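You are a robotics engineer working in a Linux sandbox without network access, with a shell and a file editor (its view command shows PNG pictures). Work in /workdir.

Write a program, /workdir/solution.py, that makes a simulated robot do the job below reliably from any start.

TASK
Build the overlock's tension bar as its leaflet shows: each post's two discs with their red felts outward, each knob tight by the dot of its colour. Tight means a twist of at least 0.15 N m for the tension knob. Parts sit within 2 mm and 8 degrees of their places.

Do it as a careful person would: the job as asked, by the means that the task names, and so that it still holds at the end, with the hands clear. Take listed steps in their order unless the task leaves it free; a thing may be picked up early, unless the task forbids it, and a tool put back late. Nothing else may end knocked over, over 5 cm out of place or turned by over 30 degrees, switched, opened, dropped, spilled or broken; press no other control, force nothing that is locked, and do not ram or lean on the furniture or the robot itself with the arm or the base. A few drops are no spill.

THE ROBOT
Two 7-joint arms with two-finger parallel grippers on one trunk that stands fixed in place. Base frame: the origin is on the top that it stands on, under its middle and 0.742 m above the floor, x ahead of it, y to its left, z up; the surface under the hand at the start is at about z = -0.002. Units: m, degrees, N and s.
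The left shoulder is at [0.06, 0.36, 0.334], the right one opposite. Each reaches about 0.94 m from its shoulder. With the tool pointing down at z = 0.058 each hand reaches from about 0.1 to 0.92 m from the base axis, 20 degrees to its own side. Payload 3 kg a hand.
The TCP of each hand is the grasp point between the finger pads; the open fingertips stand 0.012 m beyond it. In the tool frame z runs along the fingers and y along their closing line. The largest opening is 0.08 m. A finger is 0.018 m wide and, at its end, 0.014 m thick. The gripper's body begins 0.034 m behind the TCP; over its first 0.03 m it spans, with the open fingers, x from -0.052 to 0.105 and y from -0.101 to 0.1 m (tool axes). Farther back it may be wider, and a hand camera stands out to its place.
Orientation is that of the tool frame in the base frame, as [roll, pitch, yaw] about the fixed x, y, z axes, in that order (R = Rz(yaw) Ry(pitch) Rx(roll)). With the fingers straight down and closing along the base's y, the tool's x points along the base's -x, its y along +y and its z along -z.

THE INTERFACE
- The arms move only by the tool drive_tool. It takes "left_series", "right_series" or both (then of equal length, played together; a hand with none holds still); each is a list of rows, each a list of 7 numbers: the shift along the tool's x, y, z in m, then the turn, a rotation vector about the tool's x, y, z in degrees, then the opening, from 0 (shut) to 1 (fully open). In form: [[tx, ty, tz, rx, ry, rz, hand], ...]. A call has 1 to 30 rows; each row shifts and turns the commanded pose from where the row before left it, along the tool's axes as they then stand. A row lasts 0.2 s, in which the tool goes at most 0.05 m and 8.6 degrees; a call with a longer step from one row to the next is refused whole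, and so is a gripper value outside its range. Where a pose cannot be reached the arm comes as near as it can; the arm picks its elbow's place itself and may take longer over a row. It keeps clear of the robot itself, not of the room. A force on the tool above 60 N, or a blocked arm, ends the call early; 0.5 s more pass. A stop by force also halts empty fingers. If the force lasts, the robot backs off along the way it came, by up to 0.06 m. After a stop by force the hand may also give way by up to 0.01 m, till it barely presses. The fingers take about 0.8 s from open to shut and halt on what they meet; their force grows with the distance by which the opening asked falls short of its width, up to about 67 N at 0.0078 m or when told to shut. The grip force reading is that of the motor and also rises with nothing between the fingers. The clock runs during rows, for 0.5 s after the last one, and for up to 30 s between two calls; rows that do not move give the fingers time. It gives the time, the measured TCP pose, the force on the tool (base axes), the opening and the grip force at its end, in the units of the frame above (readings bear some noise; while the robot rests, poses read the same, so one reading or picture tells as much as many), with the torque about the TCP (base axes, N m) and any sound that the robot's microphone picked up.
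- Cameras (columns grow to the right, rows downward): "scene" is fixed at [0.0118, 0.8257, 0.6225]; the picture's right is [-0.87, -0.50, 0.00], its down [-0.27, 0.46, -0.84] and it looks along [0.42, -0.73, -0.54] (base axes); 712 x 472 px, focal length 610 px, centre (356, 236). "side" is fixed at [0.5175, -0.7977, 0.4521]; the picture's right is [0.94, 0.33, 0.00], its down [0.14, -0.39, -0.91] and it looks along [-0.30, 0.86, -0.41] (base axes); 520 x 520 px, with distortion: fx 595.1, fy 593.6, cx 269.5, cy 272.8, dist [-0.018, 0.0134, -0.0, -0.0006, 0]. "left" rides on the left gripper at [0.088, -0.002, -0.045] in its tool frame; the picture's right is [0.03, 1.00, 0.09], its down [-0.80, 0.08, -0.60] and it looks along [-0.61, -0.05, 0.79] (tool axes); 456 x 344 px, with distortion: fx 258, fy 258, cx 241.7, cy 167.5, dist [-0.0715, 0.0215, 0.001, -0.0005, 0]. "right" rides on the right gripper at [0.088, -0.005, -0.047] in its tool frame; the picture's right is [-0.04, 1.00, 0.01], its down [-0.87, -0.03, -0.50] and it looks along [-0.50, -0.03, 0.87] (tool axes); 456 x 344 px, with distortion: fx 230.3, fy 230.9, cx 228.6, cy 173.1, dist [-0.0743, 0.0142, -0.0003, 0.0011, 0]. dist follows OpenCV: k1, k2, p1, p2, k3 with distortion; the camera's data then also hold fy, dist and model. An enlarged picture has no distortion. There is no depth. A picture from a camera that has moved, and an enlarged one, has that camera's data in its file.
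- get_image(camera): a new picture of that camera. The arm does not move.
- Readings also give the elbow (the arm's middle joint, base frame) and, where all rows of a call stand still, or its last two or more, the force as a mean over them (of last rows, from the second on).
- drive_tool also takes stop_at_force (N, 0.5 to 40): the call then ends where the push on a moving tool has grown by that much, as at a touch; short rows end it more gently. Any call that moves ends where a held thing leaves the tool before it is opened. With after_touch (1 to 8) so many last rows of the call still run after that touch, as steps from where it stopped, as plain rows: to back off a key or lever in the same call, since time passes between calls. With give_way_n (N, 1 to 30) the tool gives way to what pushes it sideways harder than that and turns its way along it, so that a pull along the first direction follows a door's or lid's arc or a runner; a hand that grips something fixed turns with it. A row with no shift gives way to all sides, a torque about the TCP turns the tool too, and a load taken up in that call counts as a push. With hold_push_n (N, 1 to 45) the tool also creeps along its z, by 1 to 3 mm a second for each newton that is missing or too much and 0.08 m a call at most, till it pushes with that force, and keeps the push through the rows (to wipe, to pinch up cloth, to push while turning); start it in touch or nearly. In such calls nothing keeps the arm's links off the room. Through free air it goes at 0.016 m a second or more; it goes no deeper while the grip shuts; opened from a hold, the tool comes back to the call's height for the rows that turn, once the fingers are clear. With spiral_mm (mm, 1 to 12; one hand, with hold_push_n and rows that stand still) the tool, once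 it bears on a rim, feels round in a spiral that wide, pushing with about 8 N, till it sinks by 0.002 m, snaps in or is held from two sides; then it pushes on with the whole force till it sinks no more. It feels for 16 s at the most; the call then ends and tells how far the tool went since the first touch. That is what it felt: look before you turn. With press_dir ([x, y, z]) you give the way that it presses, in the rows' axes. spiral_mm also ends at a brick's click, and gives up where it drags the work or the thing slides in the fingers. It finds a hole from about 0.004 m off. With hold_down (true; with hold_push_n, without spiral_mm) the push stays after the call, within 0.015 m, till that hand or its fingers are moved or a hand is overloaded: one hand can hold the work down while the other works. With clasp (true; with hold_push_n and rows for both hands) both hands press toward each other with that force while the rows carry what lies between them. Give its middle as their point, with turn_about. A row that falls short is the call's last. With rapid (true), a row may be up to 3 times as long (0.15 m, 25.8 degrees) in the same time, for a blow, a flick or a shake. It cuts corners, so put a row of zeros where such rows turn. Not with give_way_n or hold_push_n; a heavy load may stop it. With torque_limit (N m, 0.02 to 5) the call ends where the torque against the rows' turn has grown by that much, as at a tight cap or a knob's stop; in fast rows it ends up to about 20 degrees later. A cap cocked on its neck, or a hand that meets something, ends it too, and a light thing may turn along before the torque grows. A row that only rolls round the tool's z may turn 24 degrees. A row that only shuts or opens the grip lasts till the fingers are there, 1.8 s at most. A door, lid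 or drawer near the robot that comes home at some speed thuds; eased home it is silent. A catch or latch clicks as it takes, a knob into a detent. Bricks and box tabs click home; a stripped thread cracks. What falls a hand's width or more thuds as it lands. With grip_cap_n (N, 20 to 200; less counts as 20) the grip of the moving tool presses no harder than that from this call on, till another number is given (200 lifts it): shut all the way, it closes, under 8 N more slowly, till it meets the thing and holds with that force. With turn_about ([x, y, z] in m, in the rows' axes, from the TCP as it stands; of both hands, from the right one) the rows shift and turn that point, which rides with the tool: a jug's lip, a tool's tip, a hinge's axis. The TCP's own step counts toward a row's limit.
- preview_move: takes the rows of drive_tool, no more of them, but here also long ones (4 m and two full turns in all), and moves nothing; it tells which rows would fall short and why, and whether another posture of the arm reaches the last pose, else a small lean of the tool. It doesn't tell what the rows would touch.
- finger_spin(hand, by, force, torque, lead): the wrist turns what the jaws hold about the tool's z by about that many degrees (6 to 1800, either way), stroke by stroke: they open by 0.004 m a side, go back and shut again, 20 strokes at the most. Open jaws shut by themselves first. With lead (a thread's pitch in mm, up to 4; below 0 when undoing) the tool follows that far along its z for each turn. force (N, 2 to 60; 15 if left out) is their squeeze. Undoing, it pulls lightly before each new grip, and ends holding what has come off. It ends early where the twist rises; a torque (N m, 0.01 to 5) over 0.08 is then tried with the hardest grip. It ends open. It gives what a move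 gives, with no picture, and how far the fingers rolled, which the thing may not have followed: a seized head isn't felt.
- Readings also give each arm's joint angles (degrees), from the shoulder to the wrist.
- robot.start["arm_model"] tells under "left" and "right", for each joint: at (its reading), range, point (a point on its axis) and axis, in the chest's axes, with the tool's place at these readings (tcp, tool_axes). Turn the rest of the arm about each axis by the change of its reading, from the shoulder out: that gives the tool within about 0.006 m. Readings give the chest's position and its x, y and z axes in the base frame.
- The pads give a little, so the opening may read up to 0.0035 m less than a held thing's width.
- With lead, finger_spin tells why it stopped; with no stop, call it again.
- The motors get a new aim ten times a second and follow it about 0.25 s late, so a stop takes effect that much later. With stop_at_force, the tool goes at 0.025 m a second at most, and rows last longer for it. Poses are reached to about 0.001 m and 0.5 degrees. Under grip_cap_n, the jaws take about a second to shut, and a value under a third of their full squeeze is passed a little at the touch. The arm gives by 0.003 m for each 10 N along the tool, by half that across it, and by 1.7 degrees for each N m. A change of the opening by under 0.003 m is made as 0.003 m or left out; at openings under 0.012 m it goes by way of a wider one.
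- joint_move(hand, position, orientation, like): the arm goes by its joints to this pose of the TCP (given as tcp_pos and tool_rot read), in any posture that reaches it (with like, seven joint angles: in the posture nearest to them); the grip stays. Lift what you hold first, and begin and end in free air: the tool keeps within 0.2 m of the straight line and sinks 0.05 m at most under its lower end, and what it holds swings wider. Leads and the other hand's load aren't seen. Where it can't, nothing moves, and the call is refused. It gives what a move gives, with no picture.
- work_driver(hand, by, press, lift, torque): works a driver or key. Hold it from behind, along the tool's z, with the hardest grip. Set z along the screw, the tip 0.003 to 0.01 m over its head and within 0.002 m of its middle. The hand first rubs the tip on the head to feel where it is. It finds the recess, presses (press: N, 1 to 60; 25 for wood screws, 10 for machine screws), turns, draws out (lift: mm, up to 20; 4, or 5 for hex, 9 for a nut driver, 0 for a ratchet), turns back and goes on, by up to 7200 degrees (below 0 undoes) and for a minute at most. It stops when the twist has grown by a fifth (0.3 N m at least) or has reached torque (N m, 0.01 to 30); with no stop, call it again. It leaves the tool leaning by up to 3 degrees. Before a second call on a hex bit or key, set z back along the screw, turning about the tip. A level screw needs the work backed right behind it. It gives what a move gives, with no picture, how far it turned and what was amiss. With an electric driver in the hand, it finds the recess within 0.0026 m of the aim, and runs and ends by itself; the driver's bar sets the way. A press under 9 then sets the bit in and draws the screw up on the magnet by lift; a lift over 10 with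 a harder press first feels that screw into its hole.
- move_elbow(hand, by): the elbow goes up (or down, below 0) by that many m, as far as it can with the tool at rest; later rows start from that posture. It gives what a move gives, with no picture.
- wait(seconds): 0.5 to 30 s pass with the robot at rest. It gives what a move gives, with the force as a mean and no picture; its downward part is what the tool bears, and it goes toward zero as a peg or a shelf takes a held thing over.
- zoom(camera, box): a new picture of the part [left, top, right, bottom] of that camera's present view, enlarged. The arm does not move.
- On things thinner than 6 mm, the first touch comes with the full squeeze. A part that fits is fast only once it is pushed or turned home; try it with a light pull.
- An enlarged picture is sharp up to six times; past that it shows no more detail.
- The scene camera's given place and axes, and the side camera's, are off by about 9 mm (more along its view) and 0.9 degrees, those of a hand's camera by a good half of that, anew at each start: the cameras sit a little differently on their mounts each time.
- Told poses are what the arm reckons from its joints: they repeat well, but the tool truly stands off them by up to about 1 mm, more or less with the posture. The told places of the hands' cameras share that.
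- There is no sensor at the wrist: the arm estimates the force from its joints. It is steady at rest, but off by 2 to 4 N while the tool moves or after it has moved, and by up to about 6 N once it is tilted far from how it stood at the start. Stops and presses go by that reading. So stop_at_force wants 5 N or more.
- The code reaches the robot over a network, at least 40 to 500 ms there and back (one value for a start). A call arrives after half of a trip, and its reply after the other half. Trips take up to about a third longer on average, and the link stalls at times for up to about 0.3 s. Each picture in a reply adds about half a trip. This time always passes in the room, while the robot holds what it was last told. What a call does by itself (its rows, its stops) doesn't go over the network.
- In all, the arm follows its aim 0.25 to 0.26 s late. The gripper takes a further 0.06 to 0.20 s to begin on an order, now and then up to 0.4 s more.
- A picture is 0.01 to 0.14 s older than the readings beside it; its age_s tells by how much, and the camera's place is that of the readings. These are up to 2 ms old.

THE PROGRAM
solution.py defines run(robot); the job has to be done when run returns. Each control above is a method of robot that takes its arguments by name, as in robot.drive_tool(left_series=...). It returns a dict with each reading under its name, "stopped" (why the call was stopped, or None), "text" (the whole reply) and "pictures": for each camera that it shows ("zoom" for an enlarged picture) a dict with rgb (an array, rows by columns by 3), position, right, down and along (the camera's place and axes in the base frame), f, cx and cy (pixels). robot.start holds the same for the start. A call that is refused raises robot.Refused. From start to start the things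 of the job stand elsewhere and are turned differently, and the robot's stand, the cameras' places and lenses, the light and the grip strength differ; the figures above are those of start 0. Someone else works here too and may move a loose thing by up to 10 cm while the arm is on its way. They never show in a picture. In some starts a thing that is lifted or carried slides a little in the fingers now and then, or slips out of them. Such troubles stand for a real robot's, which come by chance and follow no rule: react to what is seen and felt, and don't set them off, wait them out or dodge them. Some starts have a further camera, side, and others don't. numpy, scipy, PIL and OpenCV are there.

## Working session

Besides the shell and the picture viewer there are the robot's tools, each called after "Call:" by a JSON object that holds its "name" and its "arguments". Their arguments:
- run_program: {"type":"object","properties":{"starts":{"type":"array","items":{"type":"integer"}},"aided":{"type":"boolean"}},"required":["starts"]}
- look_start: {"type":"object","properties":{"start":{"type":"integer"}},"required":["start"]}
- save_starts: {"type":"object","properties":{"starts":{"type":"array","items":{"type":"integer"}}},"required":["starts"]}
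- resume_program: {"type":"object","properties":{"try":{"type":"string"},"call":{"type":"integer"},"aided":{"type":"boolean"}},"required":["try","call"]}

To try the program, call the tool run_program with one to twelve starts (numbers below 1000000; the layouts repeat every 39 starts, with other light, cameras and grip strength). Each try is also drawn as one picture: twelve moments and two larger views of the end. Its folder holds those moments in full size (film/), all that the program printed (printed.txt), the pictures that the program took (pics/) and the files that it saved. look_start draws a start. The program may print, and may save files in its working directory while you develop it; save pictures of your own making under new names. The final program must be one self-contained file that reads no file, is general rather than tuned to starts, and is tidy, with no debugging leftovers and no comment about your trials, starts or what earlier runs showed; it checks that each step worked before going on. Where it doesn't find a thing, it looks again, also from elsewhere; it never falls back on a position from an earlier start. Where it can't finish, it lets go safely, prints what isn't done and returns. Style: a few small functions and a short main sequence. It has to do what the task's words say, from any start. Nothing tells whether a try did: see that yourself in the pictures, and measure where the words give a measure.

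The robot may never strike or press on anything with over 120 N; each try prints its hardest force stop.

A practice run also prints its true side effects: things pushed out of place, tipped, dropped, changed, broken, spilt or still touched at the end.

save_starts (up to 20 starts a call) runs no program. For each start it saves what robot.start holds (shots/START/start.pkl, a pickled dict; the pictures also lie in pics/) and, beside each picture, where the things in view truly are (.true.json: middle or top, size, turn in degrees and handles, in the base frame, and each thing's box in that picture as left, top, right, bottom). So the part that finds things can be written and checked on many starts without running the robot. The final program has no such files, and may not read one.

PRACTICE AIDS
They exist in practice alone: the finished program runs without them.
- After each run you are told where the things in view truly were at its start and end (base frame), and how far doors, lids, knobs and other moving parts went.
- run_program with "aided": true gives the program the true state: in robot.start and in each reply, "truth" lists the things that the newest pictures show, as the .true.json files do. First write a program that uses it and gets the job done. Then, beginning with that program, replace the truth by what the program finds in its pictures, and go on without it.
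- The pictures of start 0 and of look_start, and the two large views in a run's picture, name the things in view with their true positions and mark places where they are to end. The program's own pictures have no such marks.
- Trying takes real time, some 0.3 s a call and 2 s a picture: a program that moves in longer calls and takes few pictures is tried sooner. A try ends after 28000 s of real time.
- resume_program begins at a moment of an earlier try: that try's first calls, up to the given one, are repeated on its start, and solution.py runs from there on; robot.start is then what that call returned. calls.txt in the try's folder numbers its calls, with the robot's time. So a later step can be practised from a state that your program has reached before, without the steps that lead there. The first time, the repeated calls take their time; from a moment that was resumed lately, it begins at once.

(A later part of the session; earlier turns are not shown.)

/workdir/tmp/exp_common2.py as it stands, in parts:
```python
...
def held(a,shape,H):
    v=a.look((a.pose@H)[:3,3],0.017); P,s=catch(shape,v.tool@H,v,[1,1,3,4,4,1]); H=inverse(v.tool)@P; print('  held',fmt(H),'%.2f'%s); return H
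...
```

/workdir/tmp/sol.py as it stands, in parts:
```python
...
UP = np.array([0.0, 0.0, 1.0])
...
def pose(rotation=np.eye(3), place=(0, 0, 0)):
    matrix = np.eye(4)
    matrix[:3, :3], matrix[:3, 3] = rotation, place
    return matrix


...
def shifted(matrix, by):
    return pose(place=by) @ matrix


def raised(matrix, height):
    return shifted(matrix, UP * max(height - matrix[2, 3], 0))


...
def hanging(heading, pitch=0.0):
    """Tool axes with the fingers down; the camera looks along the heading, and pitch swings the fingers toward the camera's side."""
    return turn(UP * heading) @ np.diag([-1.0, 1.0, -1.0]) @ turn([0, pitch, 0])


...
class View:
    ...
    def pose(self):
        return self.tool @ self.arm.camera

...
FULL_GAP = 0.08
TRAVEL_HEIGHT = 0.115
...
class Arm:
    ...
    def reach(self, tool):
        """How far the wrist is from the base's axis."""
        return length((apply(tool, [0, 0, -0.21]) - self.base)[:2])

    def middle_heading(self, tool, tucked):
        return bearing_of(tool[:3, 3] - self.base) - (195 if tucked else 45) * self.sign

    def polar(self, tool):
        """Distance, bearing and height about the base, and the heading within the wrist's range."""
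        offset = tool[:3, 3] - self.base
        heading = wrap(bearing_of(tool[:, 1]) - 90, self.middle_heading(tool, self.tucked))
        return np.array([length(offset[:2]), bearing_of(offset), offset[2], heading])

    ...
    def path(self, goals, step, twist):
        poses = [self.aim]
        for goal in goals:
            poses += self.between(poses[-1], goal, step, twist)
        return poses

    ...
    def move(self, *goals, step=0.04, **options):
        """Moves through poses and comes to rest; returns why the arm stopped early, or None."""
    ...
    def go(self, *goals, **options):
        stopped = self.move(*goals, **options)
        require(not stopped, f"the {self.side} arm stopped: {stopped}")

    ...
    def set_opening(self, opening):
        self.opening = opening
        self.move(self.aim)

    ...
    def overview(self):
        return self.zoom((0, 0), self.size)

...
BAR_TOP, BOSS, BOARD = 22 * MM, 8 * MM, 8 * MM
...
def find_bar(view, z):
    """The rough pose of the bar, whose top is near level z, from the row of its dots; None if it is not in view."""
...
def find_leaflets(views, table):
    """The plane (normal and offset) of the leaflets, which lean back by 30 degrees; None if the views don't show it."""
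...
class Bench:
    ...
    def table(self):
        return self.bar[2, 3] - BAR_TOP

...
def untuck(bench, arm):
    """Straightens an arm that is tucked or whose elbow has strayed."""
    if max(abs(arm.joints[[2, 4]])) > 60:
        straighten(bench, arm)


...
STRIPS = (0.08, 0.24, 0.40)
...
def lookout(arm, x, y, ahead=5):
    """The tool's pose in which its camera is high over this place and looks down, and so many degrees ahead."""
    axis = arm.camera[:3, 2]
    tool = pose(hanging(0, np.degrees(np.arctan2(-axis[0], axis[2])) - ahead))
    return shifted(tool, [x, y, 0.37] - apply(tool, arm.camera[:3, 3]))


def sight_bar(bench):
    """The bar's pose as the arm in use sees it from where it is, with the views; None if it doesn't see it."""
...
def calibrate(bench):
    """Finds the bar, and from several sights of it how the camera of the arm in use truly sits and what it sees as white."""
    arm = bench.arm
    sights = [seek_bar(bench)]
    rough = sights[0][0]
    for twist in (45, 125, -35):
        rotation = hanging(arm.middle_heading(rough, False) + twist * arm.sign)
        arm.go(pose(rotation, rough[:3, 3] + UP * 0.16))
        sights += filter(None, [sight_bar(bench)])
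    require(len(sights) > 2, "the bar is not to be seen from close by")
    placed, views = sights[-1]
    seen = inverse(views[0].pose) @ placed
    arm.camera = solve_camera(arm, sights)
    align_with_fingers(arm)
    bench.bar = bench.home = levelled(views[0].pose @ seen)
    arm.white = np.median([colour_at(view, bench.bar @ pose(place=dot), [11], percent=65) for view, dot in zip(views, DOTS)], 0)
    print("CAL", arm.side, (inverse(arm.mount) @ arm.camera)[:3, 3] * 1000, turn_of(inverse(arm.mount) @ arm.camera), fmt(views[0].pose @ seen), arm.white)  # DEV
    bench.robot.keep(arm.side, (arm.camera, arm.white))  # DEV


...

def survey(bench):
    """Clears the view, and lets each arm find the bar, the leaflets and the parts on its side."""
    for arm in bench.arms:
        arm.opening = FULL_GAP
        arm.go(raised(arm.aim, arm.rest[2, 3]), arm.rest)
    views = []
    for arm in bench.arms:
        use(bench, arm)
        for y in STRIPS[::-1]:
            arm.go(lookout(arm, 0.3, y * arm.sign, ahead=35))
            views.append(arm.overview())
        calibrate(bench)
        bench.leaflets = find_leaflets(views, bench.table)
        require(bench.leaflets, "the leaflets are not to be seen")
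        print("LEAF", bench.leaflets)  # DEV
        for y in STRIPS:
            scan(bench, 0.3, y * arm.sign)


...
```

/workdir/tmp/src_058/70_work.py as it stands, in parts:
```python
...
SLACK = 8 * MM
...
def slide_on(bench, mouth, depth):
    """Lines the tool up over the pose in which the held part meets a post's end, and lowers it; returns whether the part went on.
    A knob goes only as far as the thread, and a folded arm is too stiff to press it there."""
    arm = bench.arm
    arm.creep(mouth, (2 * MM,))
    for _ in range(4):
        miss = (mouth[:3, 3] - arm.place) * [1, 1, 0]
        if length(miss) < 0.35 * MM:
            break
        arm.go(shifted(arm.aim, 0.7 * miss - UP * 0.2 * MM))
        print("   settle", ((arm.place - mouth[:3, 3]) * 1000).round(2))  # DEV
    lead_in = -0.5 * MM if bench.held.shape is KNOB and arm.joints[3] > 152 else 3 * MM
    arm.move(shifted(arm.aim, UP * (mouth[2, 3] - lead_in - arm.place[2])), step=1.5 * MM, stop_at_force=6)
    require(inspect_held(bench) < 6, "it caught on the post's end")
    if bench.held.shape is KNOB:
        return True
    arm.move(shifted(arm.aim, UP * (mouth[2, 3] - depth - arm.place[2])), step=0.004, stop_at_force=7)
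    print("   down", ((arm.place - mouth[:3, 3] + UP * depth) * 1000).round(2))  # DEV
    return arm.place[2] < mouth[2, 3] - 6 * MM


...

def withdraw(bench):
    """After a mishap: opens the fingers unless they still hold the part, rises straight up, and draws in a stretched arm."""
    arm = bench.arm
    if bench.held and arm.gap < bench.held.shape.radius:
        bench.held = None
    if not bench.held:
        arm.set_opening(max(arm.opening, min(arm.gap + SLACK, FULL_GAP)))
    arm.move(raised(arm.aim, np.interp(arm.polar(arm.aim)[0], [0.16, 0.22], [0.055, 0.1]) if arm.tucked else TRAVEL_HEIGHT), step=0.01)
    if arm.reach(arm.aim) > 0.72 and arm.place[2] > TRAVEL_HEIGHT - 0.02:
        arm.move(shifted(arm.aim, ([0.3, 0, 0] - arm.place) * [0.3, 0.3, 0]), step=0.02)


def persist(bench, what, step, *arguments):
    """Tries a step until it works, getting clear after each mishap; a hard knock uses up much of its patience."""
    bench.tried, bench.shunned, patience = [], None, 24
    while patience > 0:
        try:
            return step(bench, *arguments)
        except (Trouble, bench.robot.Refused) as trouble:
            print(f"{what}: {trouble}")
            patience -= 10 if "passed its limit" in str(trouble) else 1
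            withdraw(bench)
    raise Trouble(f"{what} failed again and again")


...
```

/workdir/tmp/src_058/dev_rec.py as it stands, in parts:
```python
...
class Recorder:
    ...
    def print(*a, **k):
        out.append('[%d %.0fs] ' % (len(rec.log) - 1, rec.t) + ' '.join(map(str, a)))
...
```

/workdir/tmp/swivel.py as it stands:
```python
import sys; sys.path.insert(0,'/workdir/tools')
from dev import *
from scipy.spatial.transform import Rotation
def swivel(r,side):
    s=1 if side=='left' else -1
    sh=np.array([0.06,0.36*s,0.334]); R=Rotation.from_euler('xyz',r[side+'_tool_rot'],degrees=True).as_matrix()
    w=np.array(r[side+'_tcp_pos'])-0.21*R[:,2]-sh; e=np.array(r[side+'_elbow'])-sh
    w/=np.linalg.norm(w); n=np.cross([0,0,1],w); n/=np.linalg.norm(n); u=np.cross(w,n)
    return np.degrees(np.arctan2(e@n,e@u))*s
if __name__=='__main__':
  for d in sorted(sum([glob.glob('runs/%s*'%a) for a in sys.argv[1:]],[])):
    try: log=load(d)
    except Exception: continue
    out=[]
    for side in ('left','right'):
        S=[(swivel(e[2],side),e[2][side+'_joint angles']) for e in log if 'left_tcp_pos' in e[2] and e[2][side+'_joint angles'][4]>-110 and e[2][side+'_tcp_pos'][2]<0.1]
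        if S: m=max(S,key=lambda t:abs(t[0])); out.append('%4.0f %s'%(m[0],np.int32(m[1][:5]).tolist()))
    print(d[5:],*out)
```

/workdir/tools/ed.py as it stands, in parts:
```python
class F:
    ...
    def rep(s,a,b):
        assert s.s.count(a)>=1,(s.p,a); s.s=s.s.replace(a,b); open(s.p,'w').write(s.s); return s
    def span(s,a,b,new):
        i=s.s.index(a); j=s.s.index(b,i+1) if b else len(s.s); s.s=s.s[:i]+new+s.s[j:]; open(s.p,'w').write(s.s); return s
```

```bash
cd /workdir && python3 - <<'E'
import sys; sys.path.insert(0,'tools')
from ed import F
F('60').rep('''    arm = bench.arm
    rough = find_bar(arm.overview(), BAR_TOP)
    if rough is None:
''','''    arm, overview = bench.arm, bench.arm.overview()
    guesses = (find_bar(overview, level) for level in (BAR_TOP, 0, 2 * BAR_TOP))
    rough = next((guess for guess in guesses if guess is not None), None)
    if rough is None:
''')
F('60').rep('''    for twist in (45, 125, -35):
        rotation = hanging(arm.middle_heading(rough, False) + twist * arm.sign)
        arm.go(pose(rotation, rough[:3, 3] + UP * 0.16))
        sights += filter(None, [sight_bar(bench)])
''','''    for twist in (45, 125, -35, 5, 85):
        if len(sights) < 4:
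            rotation = hanging(arm.middle_heading(rough, False) + twist * arm.sign)
            arm.go(pose(rotation, rough[:3, 3] + UP * 0.16))
            sights += filter(None, [sight_bar(bench)])
''')
F('60').rep('''def survey(bench):''','''def look_ahead(arm, x, ahead):
    """Views toward the leaflets, from over each strip on an arm's side."""
    views = []
    for y in STRIPS[::-1]:
        arm.go(lookout(arm, x, y * arm.sign, ahead))
        views.append(arm.overview())
    return views


def survey(bench):''')
F('60').rep('''        for y in STRIPS[::-1]:
            arm.go(lookout(arm, 0.3, y * arm.sign, ahead=35))
            views.append(arm.overview())
        calibrate(bench)
        bench.leaflets = find_leaflets(views, bench.table)
''','''        views += look_ahead(arm, 0.3, 35)
        calibrate(bench)
        bench.leaflets = find_leaflets(views, bench.table) or find_leaflets(views + look_ahead(arm, 0.27, 45), bench.table)
''')
F('50').rep('''    """Straightens an arm that is tucked or whose elbow has strayed."""
    if max(abs(arm.joints[[2, 4]])) > 60:
''','''    """Straightens an arm that is tucked or whose elbow has strayed."""
    elbow_lean = abs(np.sin(np.radians(arm.joints[1:3])).prod())
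    if max(abs(arm.joints[[2, 4]])) > 60 or elbow_lean > 0.5:
''')
F('70').span('def withdraw(bench):','def persist(','''def withdraw(bench, cramped):
    """After a mishap: opens the fingers unless they still hold the part, and rises straight up.
    An arm that is cramped or far stretched then draws toward the middle of the table."""
    arm = bench.arm
    if bench.held and arm.gap < bench.held.shape.radius:
        bench.held = None
    if not bench.held:
        arm.set_opening(max(arm.opening, min(arm.gap + SLACK, FULL_GAP)))
    above = raised(arm.aim, np.interp(arm.polar(arm.aim)[0], [0.16, 0.22], [0.055, 0.1]) if arm.tucked else TRAVEL_HEIGHT)
    stopped = arm.move(above, step=0.01)
    if (cramped and not arm.tucked) or (arm.reach(above) > 0.72 and not stopped):
        arm.move(shifted(above, ([0.3, 0, 0] - arm.place) * [0.3, 0.3, 0]), step=0.01, stop_at_force=15)


''')
F('70').rep('''            withdraw(bench)''','''            withdraw(bench, "out of reach" in str(trouble))''')
E
grep -n "def withdraw" -A28 src/70_work.py | tail -18; ./build.sh dev x
```

```text
311-        arm.move(shifted(above, ([0.3, 0, 0] - arm.place) * [0.3, 0.3, 0]), step=0.01, stop_at_force=15)
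312-
313-
314-def persist(bench, what, step, *arguments):
315-    """Tries a step until it works, getting clear after each mishap; a hard knock uses up much of its patience."""
316-    bench.tried, bench.shunned, patience = [], None, 24
317-    while patience > 0:
318-        try:
319-            return step(bench, *arguments)
320-        except (Trouble, bench.robot.Refused) as trouble:
321-            print(f"{what}: {trouble}")
322-            patience -= 10 if "passed its limit" in str(trouble) else 1
323-            withdraw(bench, "out of reach" in str(trouble))
324-    raise Trouble(f"{what} failed again and again")
325-
326-
327-def hover_over(bench, index):
328-    """Brings an empty hand over a post, by choice that of an arm which is well stretched, and measures the bar there."""
1578 solution.py
```

Call:
{"name": "run_program", "arguments": {"starts": [1028,1029,1031,1035,1038,1039,1040], "aided": true}}

```text
start 1028: the program ran to its end; ended at 1876 s after 769 calls; force stops 0; side effects: none; picture: runs/064_start1028/film.png
truly, at the start (base frame, m): tension bar middle [0.217, -0.094, 0.028], turned -179.0 degrees; tension disc middle [0.203, 0.346, 0.017], turned 71.0 degrees; tension disc middle [0.293, 0.343, 0.017], turned -81.0 degrees; needle spring middle [0.168, -0.209, 0.014], turned -138.0 degrees; tension disc middle [0.291, 0.291, 0.017], turned -107.0 degrees; tension disc middle [0.201, 0.294, 0.017], turned -103.0 degrees; needle spring middle [0.197, -0.232, 0.014], turned -74.0 degrees; tension disc middle [0.199, 0.242, 0.017], turned 77.0 degrees; tension disc middle [0.289, 0.238, 0.017], turned -64.0 degrees; looper spring middle [0.321, -0.187, 0.014], turned 151.0 degrees; tension disc middle [0.288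, 0.187, 0.017], turned -96.0 degrees; tension disc middle [0.197, 0.19, 0.017], turned -95.0 degrees; looper spring middle [0.297, -0.25, 0.014], turned 11.0 degrees; tension knob middle [0.356, -0.23, 0.015], turned 40.0 degrees; tension knob middle [0.282, -0.213, 0.015], turned -133.0 degrees; tension knob middle [0.309, -0.349, 0.015], turned 134.0 degrees
truly, at the end (base frame, m): tension bar middle [0.216, -0.092, 0.028], turned -179.0 degrees; tension disc middle [0.185, -0.095, 0.03], turned -167.0 degrees; tension disc middle [0.309, -0.094, 0.034], turned -125.0 degrees; needle spring middle [0.308, -0.093, 0.044], turned -112.0 degrees; tension disc middle [0.309, -0.094, 0.03], turned -137.0 degrees; tension disc middle [0.247, -0.095, 0.034], turned -129.0 degrees; needle spring middle [0.247, -0.094, 0.044], turned 1.0 degrees; tension disc middle [0.247, -0.094, 0.03], turned 32.0 degrees; tension disc middle [0.123, -0.095, 0.034], turned -82.0 degrees; looper spring middle [0.185, -0.095, 0.044], turned 159.0 degrees; tension disc middle [0.123, -0.096, 0.03], turned 158.0 degrees; tension disc middle [0.184, -0.095, 0.034], turned 56.0 degrees; looper spring middle [0.123, -0.095, 0.044], turned -127.0 degrees; tension knob middle [0.309, -0.094, 0.061], turned -167.0 degrees; tension knob middle [0.247, -0.094, 0.061], turned 2.0 degrees; tension knob middle [0.185, -0.095, 0.061], turned -108.0 degrees
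real 2925 s [769 1876s] DONE

start 1029: the program ran to its end; ended at 1466 s after 709 calls; force stops 0; side effects: none; picture: runs/064_start1029/film.png
truly, at the start (base frame, m): tension bar middle [0.302, -0.026, 0.022], turned 83.0 degrees; tension disc middle [0.287, -0.227, 0.011], turned -76.0 degrees; tension disc middle [0.376, -0.215, 0.011], turned -84.0 degrees; needle spring middle [0.338, 0.306, 0.008], turned 82.0 degrees; tension disc middle [0.383, -0.266, 0.011], turned -73.0 degrees; tension disc middle [0.294, -0.279, 0.011], turned -79.0 degrees; needle spring middle [0.303, 0.323, 0.008], turned 64.0 degrees; tension disc middle [0.302, -0.33, 0.011], turned -106.0 degrees; tension disc middle [0.391, -0.318, 0.011], turned 117.0 degrees; looper spring middle [0.423, 0.198, 0.008], turned -165.0 degrees; tension disc middle [0.398, -0.369, 0.011], turned -93.0 degrees; tension disc middle [0.309, -0.382, 0.011], turned -98.0 degrees; looper spring middle [0.426, 0.3, 0.008], turned -167.0 degrees; tension knob middle [0.388, 0.215, 0.009], turned -12.0 degrees; tension knob middle [0.46, -0.19, 0.001], turned 9.0 degrees; tension knob middle [0.405, -0.412, 0.001], turned 92.0 degrees
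truly, at the end (base frame, m): tension bar middle [0.298, -0.029, 0.022], turned 79.0 degrees; tension disc middle [0.277, -0.119, 0.024], turned -148.0 degrees; tension disc middle [0.289, -0.058, 0.028], turned 10.0 degrees; needle spring middle [0.277, -0.119, 0.037], turned 133.0 degrees; tension disc middle [0.314, 0.063, 0.024], turned 35.0 degrees; tension disc middle [0.302, 0.002, 0.028], turned -153.0 degrees; needle spring middle [0.289, -0.058, 0.037], turned 111.0 degrees; tension disc middle [0.289, -0.058, 0.024], turned -176.0 degrees; tension disc middle [0.314, 0.063, 0.028], turned -124.0 degrees; looper spring middle [0.302, 0.002, 0.037], turned 61.0 degrees; tension disc middle [0.302, 0.002, 0.024], turned 11.0 degrees; tension disc middle [0.277, -0.119, 0.028], turned -124.0 degrees; looper spring middle [0.314, 0.063, 0.037], turned -124.0 degrees; tension knob middle [0.277, -0.119, 0.055], turned -39.0 degrees; tension knob middle [0.289, -0.059, 0.055], turned -99.0 degrees; tension knob middle [0.301, 0.002, 0.055], turned -30.0 degrees
real 2500 s [709 1466s] DONE

start 1031: the program ran to its end; ended at 1480 s after 738 calls; force stops 0; side effects: none; picture: runs/064_start1031/film.png
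truly, at the start (base frame, m): tension bar middle [0.202, 0.03, 0.022], turned 74.0 degrees; tension disc middle [0.244, -0.174, 0.011], turned -91.0 degrees; tension disc middle [0.333, -0.183, 0.011], turned -118.0 degrees; needle spring middle [0.327, 0.355, 0.008], turned -10.0 degrees; tension disc middle [0.328, -0.235, 0.011], turned -106.0 degrees; tension disc middle [0.239, -0.227, 0.011], turned -94.0 degrees; needle spring middle [0.311, -0.169, 0.008], turned -55.0 degrees; tension disc middle [0.234, -0.278, 0.011], turned 108.0 degrees; tension disc middle [0.324, -0.287, 0.011], turned -95.0 degrees; looper spring middle [0.336, 0.298, 0.008], turned -51.0 degrees; tension disc middle [0.319, -0.338, 0.011], turned -106.0 degrees; tension disc middle [0.229, -0.33, 0.011], turned 94.0 degrees; looper spring middle [0.285, 0.265, 0.008], turned 97.0 degrees; tension knob middle [0.401, 0.204, 0.009], turned -8.0 degrees; tension knob middle [0.465, 0.336, 0.009], turned 47.0 degrees; tension knob middle [0.27, -0.379, 0.001], turned 3.0 degrees
truly, at the end (base frame, m): tension bar middle [0.206, 0.029, 0.022], turned 73.0 degrees; tension disc middle [0.231, 0.118, 0.024], turned -171.0 degrees; tension disc middle [0.212, 0.059, 0.028], turned -89.0 degrees; needle spring middle [0.175, -0.059, 0.038], turned -13.0 degrees; tension disc middle [0.194, 0.0, 0.024], turned 161.0 degrees; tension disc middle [0.194, 0.0, 0.028], turned -175.0 degrees; needle spring middle [0.194, 0.0, 0.038], turned -147.0 degrees; tension disc middle [0.212, 0.059, 0.024], turned 31.0 degrees; tension disc middle [0.174, -0.059, 0.028], turned -174.0 degrees; looper spring middle [0.212, 0.059, 0.038], turned 5.0 degrees; tension disc middle [0.175, -0.059,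 0.024], turned 177.0 degrees; tension disc middle [0.23, 0.118, 0.028], turned 49.0 degrees; looper spring middle [0.23, 0.119, 0.038], turned 135.0 degrees; tension knob middle [0.175, -0.059, 0.055], turned -43.0 degrees; tension knob middle [0.193, 0.0, 0.055], turned 148.0 degrees; tension knob middle [0.212, 0.059, 0.055], turned 63.0 degrees
real 2573 s [738 1480s] DONE

start 1035: the program ran to its end; ended at 1430 s after 717 calls; force stops 0; side effects: none; picture: runs/064_start1035/film.png
truly, at the start (base frame, m): tension bar middle [0.298, 0.067, 0.022], turned 133.0 degrees; tension disc middle [0.34, -0.142, 0.01], turned -72.0 degrees; tension disc middle [0.429, -0.134, 0.01], turned 82.0 degrees; needle spring middle [0.428, 0.366, 0.007], turned 16.0 degrees; tension disc middle [0.434, -0.186, 0.01], turned 82.0 degrees; tension disc middle [0.344, -0.194, 0.01], turned 106.0 degrees; needle spring middle [0.29, 0.395, 0.007], turned -175.0 degrees; tension disc middle [0.349, -0.246, 0.01], turned 115.0 degrees; tension disc middle [0.439, -0.238, 0.01], turned 78.0 degrees; looper spring middle [0.326, 0.252, 0.007], turned -109.0 degrees; tension disc middle [0.443, -0.29, 0.01], turned 107.0 degrees; tension disc middle [0.354, -0.298, 0.01], turned 114.0 degrees; looper spring middle [0.449, 0.28, 0.007], turned 94.0 degrees; tension knob middle [0.36, 0.308, 0.009], turned 82.0 degrees; tension knob middle [0.429, 0.44, 0.009], turned 37.0 degrees; tension knob middle [0.528, -0.295, 0.001], turned -85.0 degrees
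truly, at the end (base frame, m): tension bar middle [0.295, 0.067, 0.022], turned 133.0 degrees; tension disc middle [0.355, -0.004, 0.023], turned -105.0 degrees; tension disc middle [0.313, 0.042, 0.027], turned 56.0 degrees; needle spring middle [0.313, 0.042, 0.037], turned -69.0 degrees; tension disc middle [0.229, 0.133, 0.023], turned 51.0 degrees; tension disc middle [0.355, -0.004, 0.027], turned 72.0 degrees; needle spring middle [0.356, -0.003, 0.037], turned -132.0 degrees; tension disc middle [0.313, 0.042, 0.023], turned 88.0 degrees; tension disc middle [0.272, 0.088, 0.027], turned 63.0 degrees; looper spring middle [0.229, 0.133, 0.037], turned -171.0 degrees; tension disc middle [0.272, 0.088, 0.023], turned 89.0 degrees; tension disc middle [0.23, 0.133, 0.027], turned -11.0 degrees; looper spring middle [0.272, 0.088, 0.037], turned 2.0 degrees; tension knob middle [0.356, -0.003, 0.055], turned 106.0 degrees; tension knob middle [0.313, 0.042, 0.055], turned 30.0 degrees; tension knob middle [0.271, 0.088, 0.055], turned 44.0 degrees
real 2489 s [717 1430s] DONE

start 1038: the program ran to its end; ended at 1519 s after 752 calls; force stops 0; side effects: none; picture: runs/064_start1038/film.png
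truly, at the start (base frame, m): tension bar middle [0.272, -0.032, 0.023], turned -85.0 degrees; tension disc middle [0.31, -0.273, 0.011], turned -58.0 degrees; tension disc middle [0.398, -0.254, 0.011], turned 111.0 degrees; needle spring middle [0.474, -0.267, 0.0], turned 57.0 degrees; tension disc middle [0.409, -0.304, 0.011], turned -66.0 degrees; tension disc middle [0.321, -0.323, 0.011], turned 91.0 degrees; needle spring middle [0.308, 0.232, 0.008], turned 86.0 degrees; tension disc middle [0.332, -0.374, 0.011], turned -82.0 degrees; tension disc middle [0.421, -0.355, 0.011], turned 89.0 degrees; looper spring middle [0.347, 0.341, 0.008], turned 97.0 degrees; tension disc middle [0.432, -0.406, 0.011], turned 113.0 degrees; tension disc middle [0.344, -0.426, 0.011], turned 81.0 degrees; looper spring middle [0.317, -0.195, 0.0], turned -70.0 degrees; tension knob middle [0.427, 0.253, 0.01], turned -59.0 degrees; tension knob middle [0.423, 0.37, 0.01], turned -109.0 degrees; tension knob middle [0.328, 0.292, 0.01], turned -29.0 degrees
truly, at the end (base frame, m): tension bar middle [0.274, -0.027, 0.023], turned -87.0 degrees; tension disc middle [0.273, 0.067, 0.024], turned -109.0 degrees; tension disc middle [0.273, 0.066, 0.028], turned -126.0 degrees; needle spring middle [0.276, 0.005, 0.038], turned 26.0 degrees; tension disc middle [0.279, -0.058, 0.024], turned 70.0 degrees; tension disc middle [0.275, 0.004, 0.028], turned 25.0 degrees; needle spring middle [0.273, 0.066, 0.038], turned 160.0 degrees; tension disc middle [0.275, 0.004, 0.024], turned -123.0 degrees; tension disc middle [0.279, -0.058, 0.028], turned -133.0 degrees; looper spring middle [0.283, -0.119, 0.038], turned 67.0 degrees; tension disc middle [0.283, -0.119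, 0.024], turned 71.0 degrees; tension disc middle [0.283, -0.119, 0.028], turned 114.0 degrees; looper spring middle [0.279, -0.058, 0.038], turned -156.0 degrees; tension knob middle [0.273, 0.066, 0.056], turned -89.0 degrees; tension knob middle [0.276, 0.004, 0.056], turned -167.0 degrees; tension knob middle [0.279, -0.058, 0.056], turned 129.0 degrees
real 2599 s [752 1519s] DONE

start 1039: the program ran to its end; ended at 1648 s after 771 calls; force stops 0; side effects: none; picture: runs/064_start1039/film.png
truly, at the start (base frame, m): tension bar middle [0.238, 0.066, 0.021], turned 153.0 degrees; tension disc middle [0.206, 0.418, 0.009], turned -86.0 degrees; tension disc middle [0.296, 0.415, 0.009], turned 91.0 degrees; needle spring middle [0.288, -0.364, 0.006], turned -116.0 degrees; tension disc middle [0.294, 0.363, 0.009], turned 85.0 degrees; tension disc middle [0.204, 0.365, 0.009], turned 95.0 degrees; needle spring middle [0.444, -0.176, 0.006], turned 106.0 degrees; tension disc middle [0.203, 0.313, 0.009], turned -82.0 degrees; tension disc middle [0.293, 0.311, 0.009], turned 97.0 degrees; looper spring middle [0.279, -0.228, 0.006], turned 164.0 degrees; tension disc middle [0.291, 0.259, 0.009], turned -77.0 degrees; tension disc middle [0.201, 0.262, 0.009], turned -93.0 degrees; looper spring middle [0.334, -0.331, 0.006], turned -5.0 degrees; tension knob middle [0.443, -0.249, 0.008], turned 29.0 degrees; tension knob middle [0.384, -0.176, 0.008], turned -153.0 degrees; tension knob middle [0.354, -0.239, 0.008], turned 119.0 degrees
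truly, at the end (base frame, m): tension bar middle [0.238, 0.062, 0.021], turned 152.0 degrees; tension disc middle [0.209, 0.074, 0.022], turned -51.0 degrees; tension disc middle [0.319, 0.016, 0.026], turned 174.0 degrees; needle spring middle [0.264, 0.045, 0.036], turned -143.0 degrees; tension disc middle [0.154, 0.103, 0.022], turned 25.0 degrees; tension disc middle [0.264, 0.045, 0.026], turned 173.0 degrees; needle spring middle [0.319, 0.016, 0.036], turned 170.0 degrees; tension disc middle [0.264, 0.045, 0.022], turned 179.0 degrees; tension disc middle [0.209, 0.074, 0.026], turned 39.0 degrees; looper spring middle [0.154, 0.103, 0.036], turned -1.0 degrees; tension disc middle [0.319, 0.016, 0.022], turned -137.0 degrees; tension disc middle [0.155, 0.103, 0.026], turned -134.0 degrees; looper spring middle [0.209, 0.074, 0.036], turned -140.0 degrees; tension knob middle [0.319, 0.016, 0.053], turned 167.0 degrees; tension knob middle [0.264, 0.045, 0.053], turned -72.0 degrees; tension knob middle [0.209, 0.074, 0.053], turned -147.0 degrees
real 2677 s [771 1648s] DONE

start 1040: the program ran to its end; ended at 1484 s after 690 calls; force stops 0; side effects: none; picture: runs/064_start1040/film.png
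truly, at the start (base frame, m): tension bar middle [0.256, 0.028, 0.029], turned -176.0 degrees; tension disc middle [0.35, -0.195, 0.018], turned -105.0 degrees; tension disc middle [0.44, -0.185, 0.018], turned 79.0 degrees; needle spring middle [0.397, 0.343, 0.015], turned 81.0 degrees; tension disc middle [0.446, -0.236, 0.018], turned -97.0 degrees; tension disc middle [0.356, -0.246, 0.018], turned -101.0 degrees; needle spring middle [0.296, 0.178, 0.015], turned -145.0 degrees; tension disc middle [0.362, -0.298, 0.018], turned -77.0 degrees; tension disc middle [0.451, -0.289, 0.018], turned -80.0 degrees; looper spring middle [0.293, -0.251, 0.007], turned 166.0 degrees; tension disc middle [0.457, -0.34, 0.018], turned 87.0 degrees; tension disc middle [0.367, -0.349, 0.018], turned 100.0 degrees; looper spring middle [0.328, 0.28, 0.015], turned 136.0 degrees; tension knob middle [0.441, 0.327, 0.016], turned -116.0 degrees; tension knob middle [0.412, -0.17, 0.016], turned -177.0 degrees; tension knob middle [0.362, 0.203, 0.016], turned -136.0 degrees
truly, at the end (base frame, m): tension bar middle [0.254, 0.023, 0.029], turned -176.0 degrees; tension disc middle [0.347, 0.026, 0.031], turned -87.0 degrees; tension disc middle [0.162, 0.015, 0.035], turned 172.0 degrees; needle spring middle [0.285, 0.022, 0.044], turned 38.0 degrees; tension disc middle [0.162, 0.015, 0.031], turned 82.0 degrees; tension disc middle [0.286, 0.022, 0.035], turned -64.0 degrees; needle spring middle [0.347, 0.026, 0.044], turned -155.0 degrees; tension disc middle [0.285, 0.023, 0.031], turned -65.0 degrees; tension disc middle [0.224, 0.018, 0.035], turned -30.0 degrees; looper spring middle [0.162, 0.015, 0.044], turned 161.0 degrees; tension disc middle [0.224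, 0.018, 0.031], turned 134.0 degrees; tension disc middle [0.347, 0.027, 0.035], turned 43.0 degrees; looper spring middle [0.224, 0.019, 0.044], turned 117.0 degrees; tension knob middle [0.347, 0.026, 0.062], turned -102.0 degrees; tension knob middle [0.285, 0.022, 0.062], turned -70.0 degrees; tension knob middle [0.224, 0.018, 0.062], turned -111.0 degrees
real 2773 s [690 1484s] DONE
```

```bash
cd /workdir && grep -h -E "CAL|fingers" runs/064_start1029/out.txt | cut -c1-170; for d in runs/064_*; do grep -E "\] (the |tight|getting)" $d/out.txt | grep -v "drawn back" | sed "s|^|${d##*start} |" | cut -c1-150; done; python3 tmp/swivel.py 064; for s in 1031 1035; do grep -v -E "drive_tool$|zoom$" runs/060_start$s/calls.txt | awk '{printf "%s:%s ", $1, substr($4,1,2)}'; echo; done; grep -h cinch runs/064_*/out.txt | awk '{printf "%s ", $NF}'
```

```text
[36 29s]   fingers [ 0.02 -0.03  0.5 ] ax [-0. -0.] 0.75
[36 29s] CAL left [0.0878 3.3597 6.98  ] [-0.7348  0.2145 -0.3522] [298.88 -24.78  12.85] ax [0.  0.1] [5.1018 5.1049 4.9684]
[88 73s]   fingers [ 0.48 -0.14  0.25] ax [ 0. -0.] 0.88
[88 73s] CAL right [  5.2916   3.1312 -20.8055] [-0.4357 -0.2347  0.2162] [298.2  -25.83  13.91] ax [0.2 0.1] [5.325  5.336  5.2145]
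[516 652s]    spin left [ 284.1 -116.1   62. ] [  10.2   40.1   50.7  127.6  -54.2   36.9 -184.8] fingers rolled: 720.0 strokes: 5
[520 706s]    spin left [ 281.7 -114.6   61.7] [   7.4   42.6   53.8  127.5  -58.1   39.7 -182.8] fingers rolled: 720.0 strokes: 5
[524 768s]    spin left [ 279.7 -110.7   59.9] [ 30.1  29.3  31.6 130.6 -34.3  28.3 -44.5] fingers rolled: 608.0 strokes: 6 stopped: the twist at the wrist rose to the to
[574 882s]    spin left [289.2 -48.8  61.2] [  -1.2   36.1   54.9  137.7  -59.    34.7 -186. ] fingers rolled: 720.0 strokes: 5
[580 938s]    spin left [291.5 -51.2  60.6] [  -3.3   38.2   56.4  137.1  -61.    35.4 -186. ] fingers rolled: 720.0 strokes: 5
[584 999s]    spin left [291.3 -46.4  58.6] [ 22.4  23.9  32.6 140.6 -36.4  22.9 -43.1] fingers rolled: 601.0 strokes: 6 stopped: the twist at the wrist rose to the torqu
[630 1101s]    spin right [303.5  13.   59.5] [ 81.6  18.6 -20.9 145.7  20.1  18.8 117.6] fingers rolled: 720.0 strokes: 5
[636 1158s]    spin right [302.    4.8  59.7] [ 80.3  17.6 -20.  147.4  19.8  17.5 118.3] fingers rolled: 720.0 strokes: 5
[640 1219s]    spin right [302.2   4.2  57.6] [ 50.2  16.6   5.  148.6  -4.8  14.4 -19.1] fingers rolled: 602.0 strokes: 6 stopped: the twist at the wrist rose to the tor
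[688 1326s]    spin right [313.7  64.1  61.6] [ 85.4  23.8 -23.1 136.4  23.1  23.8 119.9] fingers rolled: 720.0 strokes: 5
[692 1380s]    spin right [313.8  63.3  58.6] [ 86.1  24.4 -23.7 136.4  24.1  23.4 119.9] fingers rolled: 720.0 strokes: 5
[696 1441s]    spin right [314.4  63.2  57.1] [ 46.2  22.5  10.9 137.9 -11.9  19.6 -16.1] fingers rolled: 595.0 strokes: 6 stopped: the twist at the wrist rose to the tor
1028 [430 689s] the black spring on the yellow post: it is no longer where it was
1035 [662 1212s] the blue knob on the blue post: it is no longer where it was
1038 [385 450s] the black spring on the red post: it lies differently
1038 [401 477s] the black spring on the red post: the right arm stopped: stopped in row 16 (right hand): the held thing left the tool; the commanded p
1038 [414 492s] the black spring on the red post: this is a white spring
1038 [427 511s] the black spring on the red post: this is a white spring
1039 [458 654s] the black spring on the red post: it lies differently
064_start1028   43 [10, 43, 63, 138, -67]   36 [36, 51, 39, 105, -49]
064_start1029   45 [31, 60, 47, 91, -53]  -13 [92, 19, -30, 146, 31]
064_start1031   24 [54, 63, 22, 70, -25]   17 [36, 28, 30, 133, -32]
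064_start1035   39 [23, 54, 41, 104, -52]   20 [56, 62, 17, 69, -20]
064_start1038   52 [36, 71, 48, 72, -55]   26 [46, 56, 25, 84, -30]
064_start1039   16 [62, 60, 15, 66, -16]   46 [37, 64, 44, 89, -43]
064_start1040   24 [45, 49, 25, 99, -31]   11 [49, 43, 12, 104, -15]
1:ge 2:ge 116:pr 126:pr 146:pr 156:pr 185:pr 195:pr 219:jo 220:jo 221:pr 230:jo 231:jo 232:jo 233:jo 234:pr 254:pr 265:pr 284:jo 285:pr 295:pr 316:pr 326:pr 350:jo 351:jo 352:pr 361:jo 362:jo 363:jo 364:jo 365:pr 386:jo 387:jo 388:pr 397:jo 398:jo 399:jo 400:jo 401:pr 417:pr 427:pr 450:pr 461:pr 482:pr 504:pr 514:pr 535:pr 545:pr 563:pr 571:fi 575:fi 579:fi 588:pr 598:pr 616:pr 625:fi 631:fi 635:fi 645:jo 646:jo 647:pr 656:jo 657:jo 658:jo 659:jo 660:pr 676:pr 685:fi 689:fi 693:fi 702:pr 712:pr 727:pr 735:fi 739:fi 743:fi 
1:ge 2:ge 115:pr 125:pr 144:pr 154:pr 176:pr 186:pr 203:pr 213:pr 234:pr 244:pr 263:pr 273:pr 291:pr 301:pr 319:pr 329:pr 351:jo 355:jo 356:jo 357:pr 361:jo 362:jo 382:pr 393:pr 410:pr 420:pr 438:pr 448:pr 466:pr 477:pr 497:pr 507:pr 527:pr 535:fi 539:fi 543:fi 556:pr 566:pr 585:pr 594:fi 598:fi 602:fi 615:pr 625:pr 645:pr 654:fi 658:fi 662:fi 672:pr 683:jo 684:jo 685:jo 686:jo 687:pr 703:jo 704:jo 706:pr 714:fi 718:fi 722:fi 
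0.34 0.37 0.43 0.31 0.61 0.42 0.51 0.49 0.32 0.43 0.54 0.33 0.39 0.48 0.25 0.27 0.45 0.33 0.26 0.11 0.49 0.33 0.39 0.35 0.35 0.33 0.41 0.33 0.40 0.48 0.40 0.51 0.29 0.44 0.32 0.09 0.51 
```

```bash
cd /workdir && sed -n 344,366p runs/060_start1035/calls.txt | tr '\n' ';'; echo; sed -n '217,250p;348,372p;384,412p;643,668p' runs/060_start1031/calls.txt | awk '{printf "%s:%s:%s ", $1, $2, substr($4,1,2)}'; echo; cat tools/tail.sh; grep -n -A14 "MOUNT black spring 0" runs/064_start1035/out.txt | cut -c1-200
```

```text
344 374.1 s zoom;345 376.2 s drive_tool;346 377.6 s drive_tool;347 379.2 s drive_tool;348 379.3 s zoom;349 385.6 s drive_tool;350 389.6 s drive_tool;351 393.1 s joint_move;352 394.4 s drive_tool;353 396.1 s drive_tool;354 398.1 s drive_tool;355 403.7 s joint_move;356 405.9 s joint_move;357 406.0 s preview_move;358 409.8 s drive_tool;359 409.9 s zoom;360 412.2 s drive_tool;361 414.2 s joint_move;362 418.7 s joint_move;363 422.9 s drive_tool;364 423.0 s zoom;365 423.3 s zoom;366 423.7 s zoom;
217:211.9:dr 218:215.9:dr 219:220.5:jo 220:221.7:jo 221:221.7:pr 222:226.7:dr 223:226.7:zo 224:228.4:dr 225:230.6:dr 226:232.0:dr 227:234.1:dr 228:234.2:zo 229:236.0:dr 230:237.3:jo 231:239.1:jo 232:240.8:jo 233:243.4:jo 234:243.4:pr 235:246.6:dr 236:246.7:zo 237:246.7:zo 238:246.8:zo 239:247.2:zo 240:248.6:dr 241:249.6:dr 242:249.7:zo 243:250.7:dr 244:251.7:dr 245:252.7:dr 246:253.6:dr 247:255.0:dr 248:255.0:zo 249:257.3:dr 250:258.4:dr 348:389.2:dr 349:393.2:dr 350:397.6:jo 351:399.1:jo 352:399.2:pr 353:404.8:dr 354:404.8:zo 355:406.6:dr 356:408.7:dr 357:410.1:dr 358:412.0:dr 359:412.1:zo 360:414.1:dr 361:415.4:jo 362:417.2:jo 363:418.9:jo 364:421.5:jo 365:421.5:pr 366:424.7:dr 367:424.8:zo 368:424.9:zo 369:424.9:zo 370:425.3:zo 371:426.8:dr 372:427.9:dr 384:444.6:dr 385:448.6:dr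 386:453.9:jo 387:455.7:jo 388:455.8:pr 389:459.0:dr 390:459.1:zo 391:460.8:dr 392:463.2:dr 393:464.6:dr 394:466.5:dr 395:466.6:zo 396:467.9:dr 397:469.6:jo 398:471.4:jo 399:473.1:jo 400:475.7:jo 401:475.7:pr 402:479.7:dr 403:479.8:zo 404:479.8:zo 405:479.9:zo 406:480.3:zo 407:481.8:dr 408:482.8:dr 409:482.8:zo 410:483.9:dr 411:485.4:dr 412:485.5:zo 643:1091.6:dr 644:1094.1:dr 645:1098.8:jo 646:1100.8:jo 647:1100.8:pr 648:1105.3:dr 649:1105.4:zo 650:1107.1:dr 651:1109.5:dr 652:1110.8:dr 653:1112.8:dr 654:1112.8:zo 655:1114.5:dr 656:1116.3:jo 657:1118.1:jo 658:1119.8:jo 659:1122.4:jo 660:1122.5:pr 661:1125.6:dr 662:1125.7:zo 663:1125.8:zo 664:1125.8:zo 665:1125.9:zo 666:1126.4:zo 667:1127.9:dr 668:1129.0:dr 
#!/bin/bash
# tail.sh RUN from to : the log without routine lines
awk -v a=$2 -v b=$3 '{n=substr($1,2)+0} n>=a && n<=b && !/creep [1-9]|settle|bar \[.*yaw|   down|   seen|stop:/ && !(/spot/ && / (0|180) \[/ && !/bonk/) && !(/held/ && p) {print} {if (/held/) p=1; else if (/gap|MOUNT/) p=0}' $1/out.txt | sed 's/ on bar.*//; s/  */ /g' | cut -c1-${4:-120}
202:[343 387s] MOUNT black spring 0 spri
203-[347 404s]    tucked left [  35.3   13.   -51.5  148.  -155.9  -27.2  -37.2]
204-[348 404s]   option left cost 3.1 (best 3.1) reach 0.23 lean 0 room 43.6 [   0.233     8.6913    0.0174 -180.    ]
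205-[350 408s]    seen black spring [290.28 395.11   6.68] ax [ 0.1 -0. ] 0.95
206-[350 408s]    part [290.28 395.11   6.68] ax [ 0.1 -0. ] TRUE needle spring 0 [ 0.3  0.1 -0.3]
207-[351 410s]    creep 14 [-0.38 -0.51 -0.48]
208-[352 412s]    creep 0 [ 0.92 -0.01 -0.08]
209-[353 414s]    gap 17.1 [ -11.9   20.2  -11.   156.8 -134.6   -5.1  -67.5]
210-[355 416s]    held [-0.81  0.13 10.84] ax [-0.1 -0.1] 0.97 on bar [ 243.95 -222.1    23.67] ax [ 0.1 -0.1]
211-[363 426s]   option left cost 0.2 (best 0.2) reach 0.47 lean 0 room 20.3 [   0.4696  -50.4334    0.0514 -136.8595]
212-[367 428s]    bar [ 1.3552  0.1735 -0.9537] [296.1   65.07  13.04] ax [0.  0.1] yaw 133.4 0.96
213-[368 428s]    held [-0.88  0.13 10.88] ax [-0.1 -0. ] 0.97 on bar [-91.39   0.93  64.68] ax [-0.4 -0.1]
214-[369 431s]    creep 9 [-0.03 -0.01 -0.22]
215-[370 432s]    creep 5 [-0.03 -0.11  0.08]
216-[371 432s]    held [-0.86  0.09 10.88] ax [-0.2 -0.1] 0.98 on bar [-93.02   0.03  51.38] ax [-0.   0.3]
```

```bash
cd /workdir && cat > solution.py <<'E'
def run(robot):
    s = robot.start
    print([l for l in s['text'].split('\n') if not l.startswith('chest')])
    for c in ('scene', 'side', 'left', 'right'):
        try: robot.get_image(camera=c)
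        except Exception: pass
E
grep -l "passed its limit" runs/0[45]*/out.txt | while read f; do grep -B1 "stop:.*passed its limit" $f | sed "s|^|${f:5:12} |; s/stopped.*limit at//; s/(the readings.*one//; s/  */ /g" | cut -c1-170; done
```

```text
052_start132 [291 454s] creep 0 [ 0.76 -0.66 6.79]
052_start132 [292 455s] stop: 60 N (the readings are from after the stop); the commanded pose is now the mea [369.6 14.2 8.8] [ 49.7 28.2 -1.4 136.1 20.9 23.6 -151.4]
052_start21/ [619 1008s] creep 0 [-0.22 0.6 7.35]
052_start21/ [620 1009s] stop: 60 N (the readings are from after the stop); the commanded pose is now the me [219.3 68.6 8.8] [ 64.5 28.7 -3. 141. -59.1 1.7 76.1]
053_start132 [370 482s] part [ 361.62 -199.01 2.04] ax [ 0. -0.5] TRUE tension disc 180 [ 0.6 -0. 0. ]
053_start132 [371 484s] stop: 60 N (the readings are from after the stop); the commanded pose is now the me [ 361.6 -198.7 21.2] [ 31.5 17.1 -0.6 162.9 10.4 -0.3 -54.4]
053_start132 --
053_start132 [895 1267s] creep 14 [ 0.09 0.49 -0.26]
053_start132 [896 1270s] stop: 60 N (the readings are from after the stop); the commanded pose is now the me [ 405.8 -412.1 12. ] [ -5.3 19.6 0. 160.6 13.1 0.3 -48. ]
053_start16/ [574 897s] seen disc [264.58 154.72 14.44] ax [0.1 0.1] 0.94
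053_start16/ [575 899s] stop: 60 N (the readings are from after the stop); the commanded pose is now the me [271.2 157.7 58.4] [ 43.6 36.9 20.4 111. 7.8 51.4 -138.8]
053_start16/ --
053_start16/ [761 1190s] seen disc [263.75 154.56 14.48] ax [ 0.3 -0.2] 0.91
053_start16/ [762 1192s] stop: 60 N (the readings are from after the stop); the commanded pose is now the mea [273. 156.5 56.1] [ 99.1 18.1 -58.8 156.9 55.7 50. -176.3]
053_start16/ --
053_start16/ [1105 1746s] seen disc [264.01 155.89 14.66] ax [ 0.3 -0. ] 0.91
053_start16/ [1106 1749s] stop: 60 N (the readings are from after the stop); the commanded pose is now the me [263.6 155.8 62.9] [ 47.3 29.6 19.6 124.9 -20.5 28.4 -82.4]
053_start16/ --
053_start16/ [1230 1939s] seen disc [263.91 156.02 14.64] ax [0.1 0.1] 0.94
053_start16/ [1231 1942s] stop: 60 N (the readings are from after the stop); the commanded pose is now the me [269.5 158.5 58.4] [ 40.7 37.8 23.8 110.8 4.6 51.6 -136.3]
053_start2/o [342 503s] creep 0 [0.61 0.63 7.63]
053_start2/o [343 504s] stop: 60 N (the readings are from after the stop); the commanded pose is now the me [416.7 -63.7 11.1] [ 21.7 29.2 15.9 135.3 -43.3 26.9 -43.8]
053_start2/o --
053_start2/o [775 1191s] seen disc [260.93 49.87 18.4 ] ax [ 0.4 -0.4] 0.90
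053_start2/o [776 1193s] stop: 133 N (the readings are from after the stop); the commanded pose is now the me [258. 48.6 66.3] [ 33.9 9. 19.9 160.4 -14.2 11.8 -82.7]
053_start2/o --
053_start2/o [1058 1673s] creep 0 [-0.29 -0.48 7.26]
053_start2/o [1059 1674s] stop: 64 N (the readings are from after the stop); the commanded pose is now the mea [340.2 112.9 11.3] [ 60.1 22.8 -9.3 149.7 81.4 11.3 -133.9]
053_start22/ [616 794s] seen disc [301.05 82.56 24.04] ax [-0.2 -0.1] 0.92
053_start22/ [617 796s] stop: 92 N (the readings are from after the stop); the commanded pose is now the me [298.9 77.8 71.6] [ 66.8 19.9 -4.2 142.9 6. 7.6 -2.5]
054_start4/o [421 678s] option right cost 4.3 (best 4.3) reach 0.48 lean 70 room 4.4 [ 0.4493 49.0633 0.048 -45. ]
054_start4/o [422 681s] stop: 100 N (the readings are from after the stop); the commanded pose is now the m [ 601.9 -210.2 227.1] [ 10.7 44.7 -10.3 74.4 36. 118.8 16.5]
```

Call:
{"name": "resume_program", "arguments": {"try": "060_start1035", "call": 351}}

```text
start 1035: the program ran to its end; ended at 394 s after 4 calls; force stops 1, the hardest at 60 N; side effects: none; picture: runs/065_start1035/film.png
truly, at the start (base frame, m): tension bar middle [0.298, 0.067, 0.022], turned 133.0 degrees; tension disc middle [0.34, -0.142, 0.01], turned -72.0 degrees; tension disc middle [0.429, -0.134, 0.01], turned 82.0 degrees; needle spring middle [0.428, 0.366, 0.007], turned 16.0 degrees; tension disc middle [0.434, -0.186, 0.01], turned 82.0 degrees; tension disc middle [0.344, -0.194, 0.01], turned 106.0 degrees; needle spring middle [0.29, 0.395, 0.007], turned -175.0 degrees; tension disc middle [0.349, -0.246, 0.01], turned 115.0 degrees; tension disc middle [0.439, -0.238, 0.01], turned 78.0 degrees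; looper spring middle [0.326, 0.252, 0.007], turned -109.0 degrees; tension disc middle [0.443, -0.29, 0.01], turned 107.0 degrees; tension disc middle [0.354, -0.298, 0.01], turned 114.0 degrees; looper spring middle [0.449, 0.28, 0.007], turned 94.0 degrees; tension knob middle [0.36, 0.308, 0.009], turned 82.0 degrees; tension knob middle [0.429, 0.44, 0.009], turned 37.0 degrees; tension knob middle [0.528, -0.295, 0.001], turned -85.0 degrees
truly, at the end (base frame, m): tension bar middle [0.298, 0.067, 0.022], turned 133.0 degrees; tension disc middle [0.36, -0.002, 0.023], turned -104.0 degrees; tension disc middle [0.317, 0.043, 0.027], turned 52.0 degrees; needle spring middle [0.428, 0.366, 0.007], turned 16.0 degrees; tension disc middle [0.231, 0.133, 0.023], turned 51.0 degrees; tension disc middle [0.359, -0.003, 0.027], turned 73.0 degrees; needle spring middle [0.29, 0.395, 0.007], turned -175.0 degrees; tension disc middle [0.317, 0.043, 0.023], turned 84.0 degrees; tension disc middle [0.274, 0.088, 0.027], turned 64.0 degrees; looper spring middle [0.326, 0.252, 0.007], turned -109.0 degrees; tension disc middle [0.274, 0.088, 0.023], turned 90.0 degrees; tension disc middle [0.231, 0.133, 0.027], turned -9.0 degrees; looper spring middle [0.449, 0.28, 0.007], turned 94.0 degrees; tension knob middle [0.36, 0.308, 0.009], turned 82.0 degrees; tension knob middle [0.429, 0.44, 0.009], turned 37.0 degrees; tension knob middle [0.528, -0.295, 0.001], turned -85.0 degrees
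['t: 393.1', 'left_tcp_pos: [0.2909, 0.0755, 0.0674]', 'left_tool_rot: [172.2, 2.5, 57.4]', 'left_wrist_force: [-0.5, 0.0, -1.3]', 'left_wrist_torque: [-0.08, -0.02, 0.04]', 'left_finger_gap: 0.0348', 'left_gripper_force: 0.2', 'left_joint angles: [-14.9, 18.3, 49.8, 157.3, -76.7, 11.7, -14.3]', 'left_elbow: [0.2211, 0.3379, 0.617]', 'right_tcp_pos: [0.4215, -0.5518, 0.4219]', 'right_tool_rot: [179.9, 0.3, 152.2]', 'right_wrist_force: [-0.1, 0.2, -0.1]', 'right_wrist_torque: [0.06, -0.12, -0.09]', 'right_finger_gap: 0.0348', 'right_gripper_force: 0.1', 'right_joint angles: [41.4, -50.6, -50.4, 130.2, -36.6, 87.8, 33.2]', 'right_elbow: [-0.0559, -0.5472, 0.5748]', 'stops so far: 1, the hardest at 60 N', 'stopped (left hand): the force on the tool passed its limit at 60 N (the readings are from after the stop); the commanded pose is now the measured one']
```

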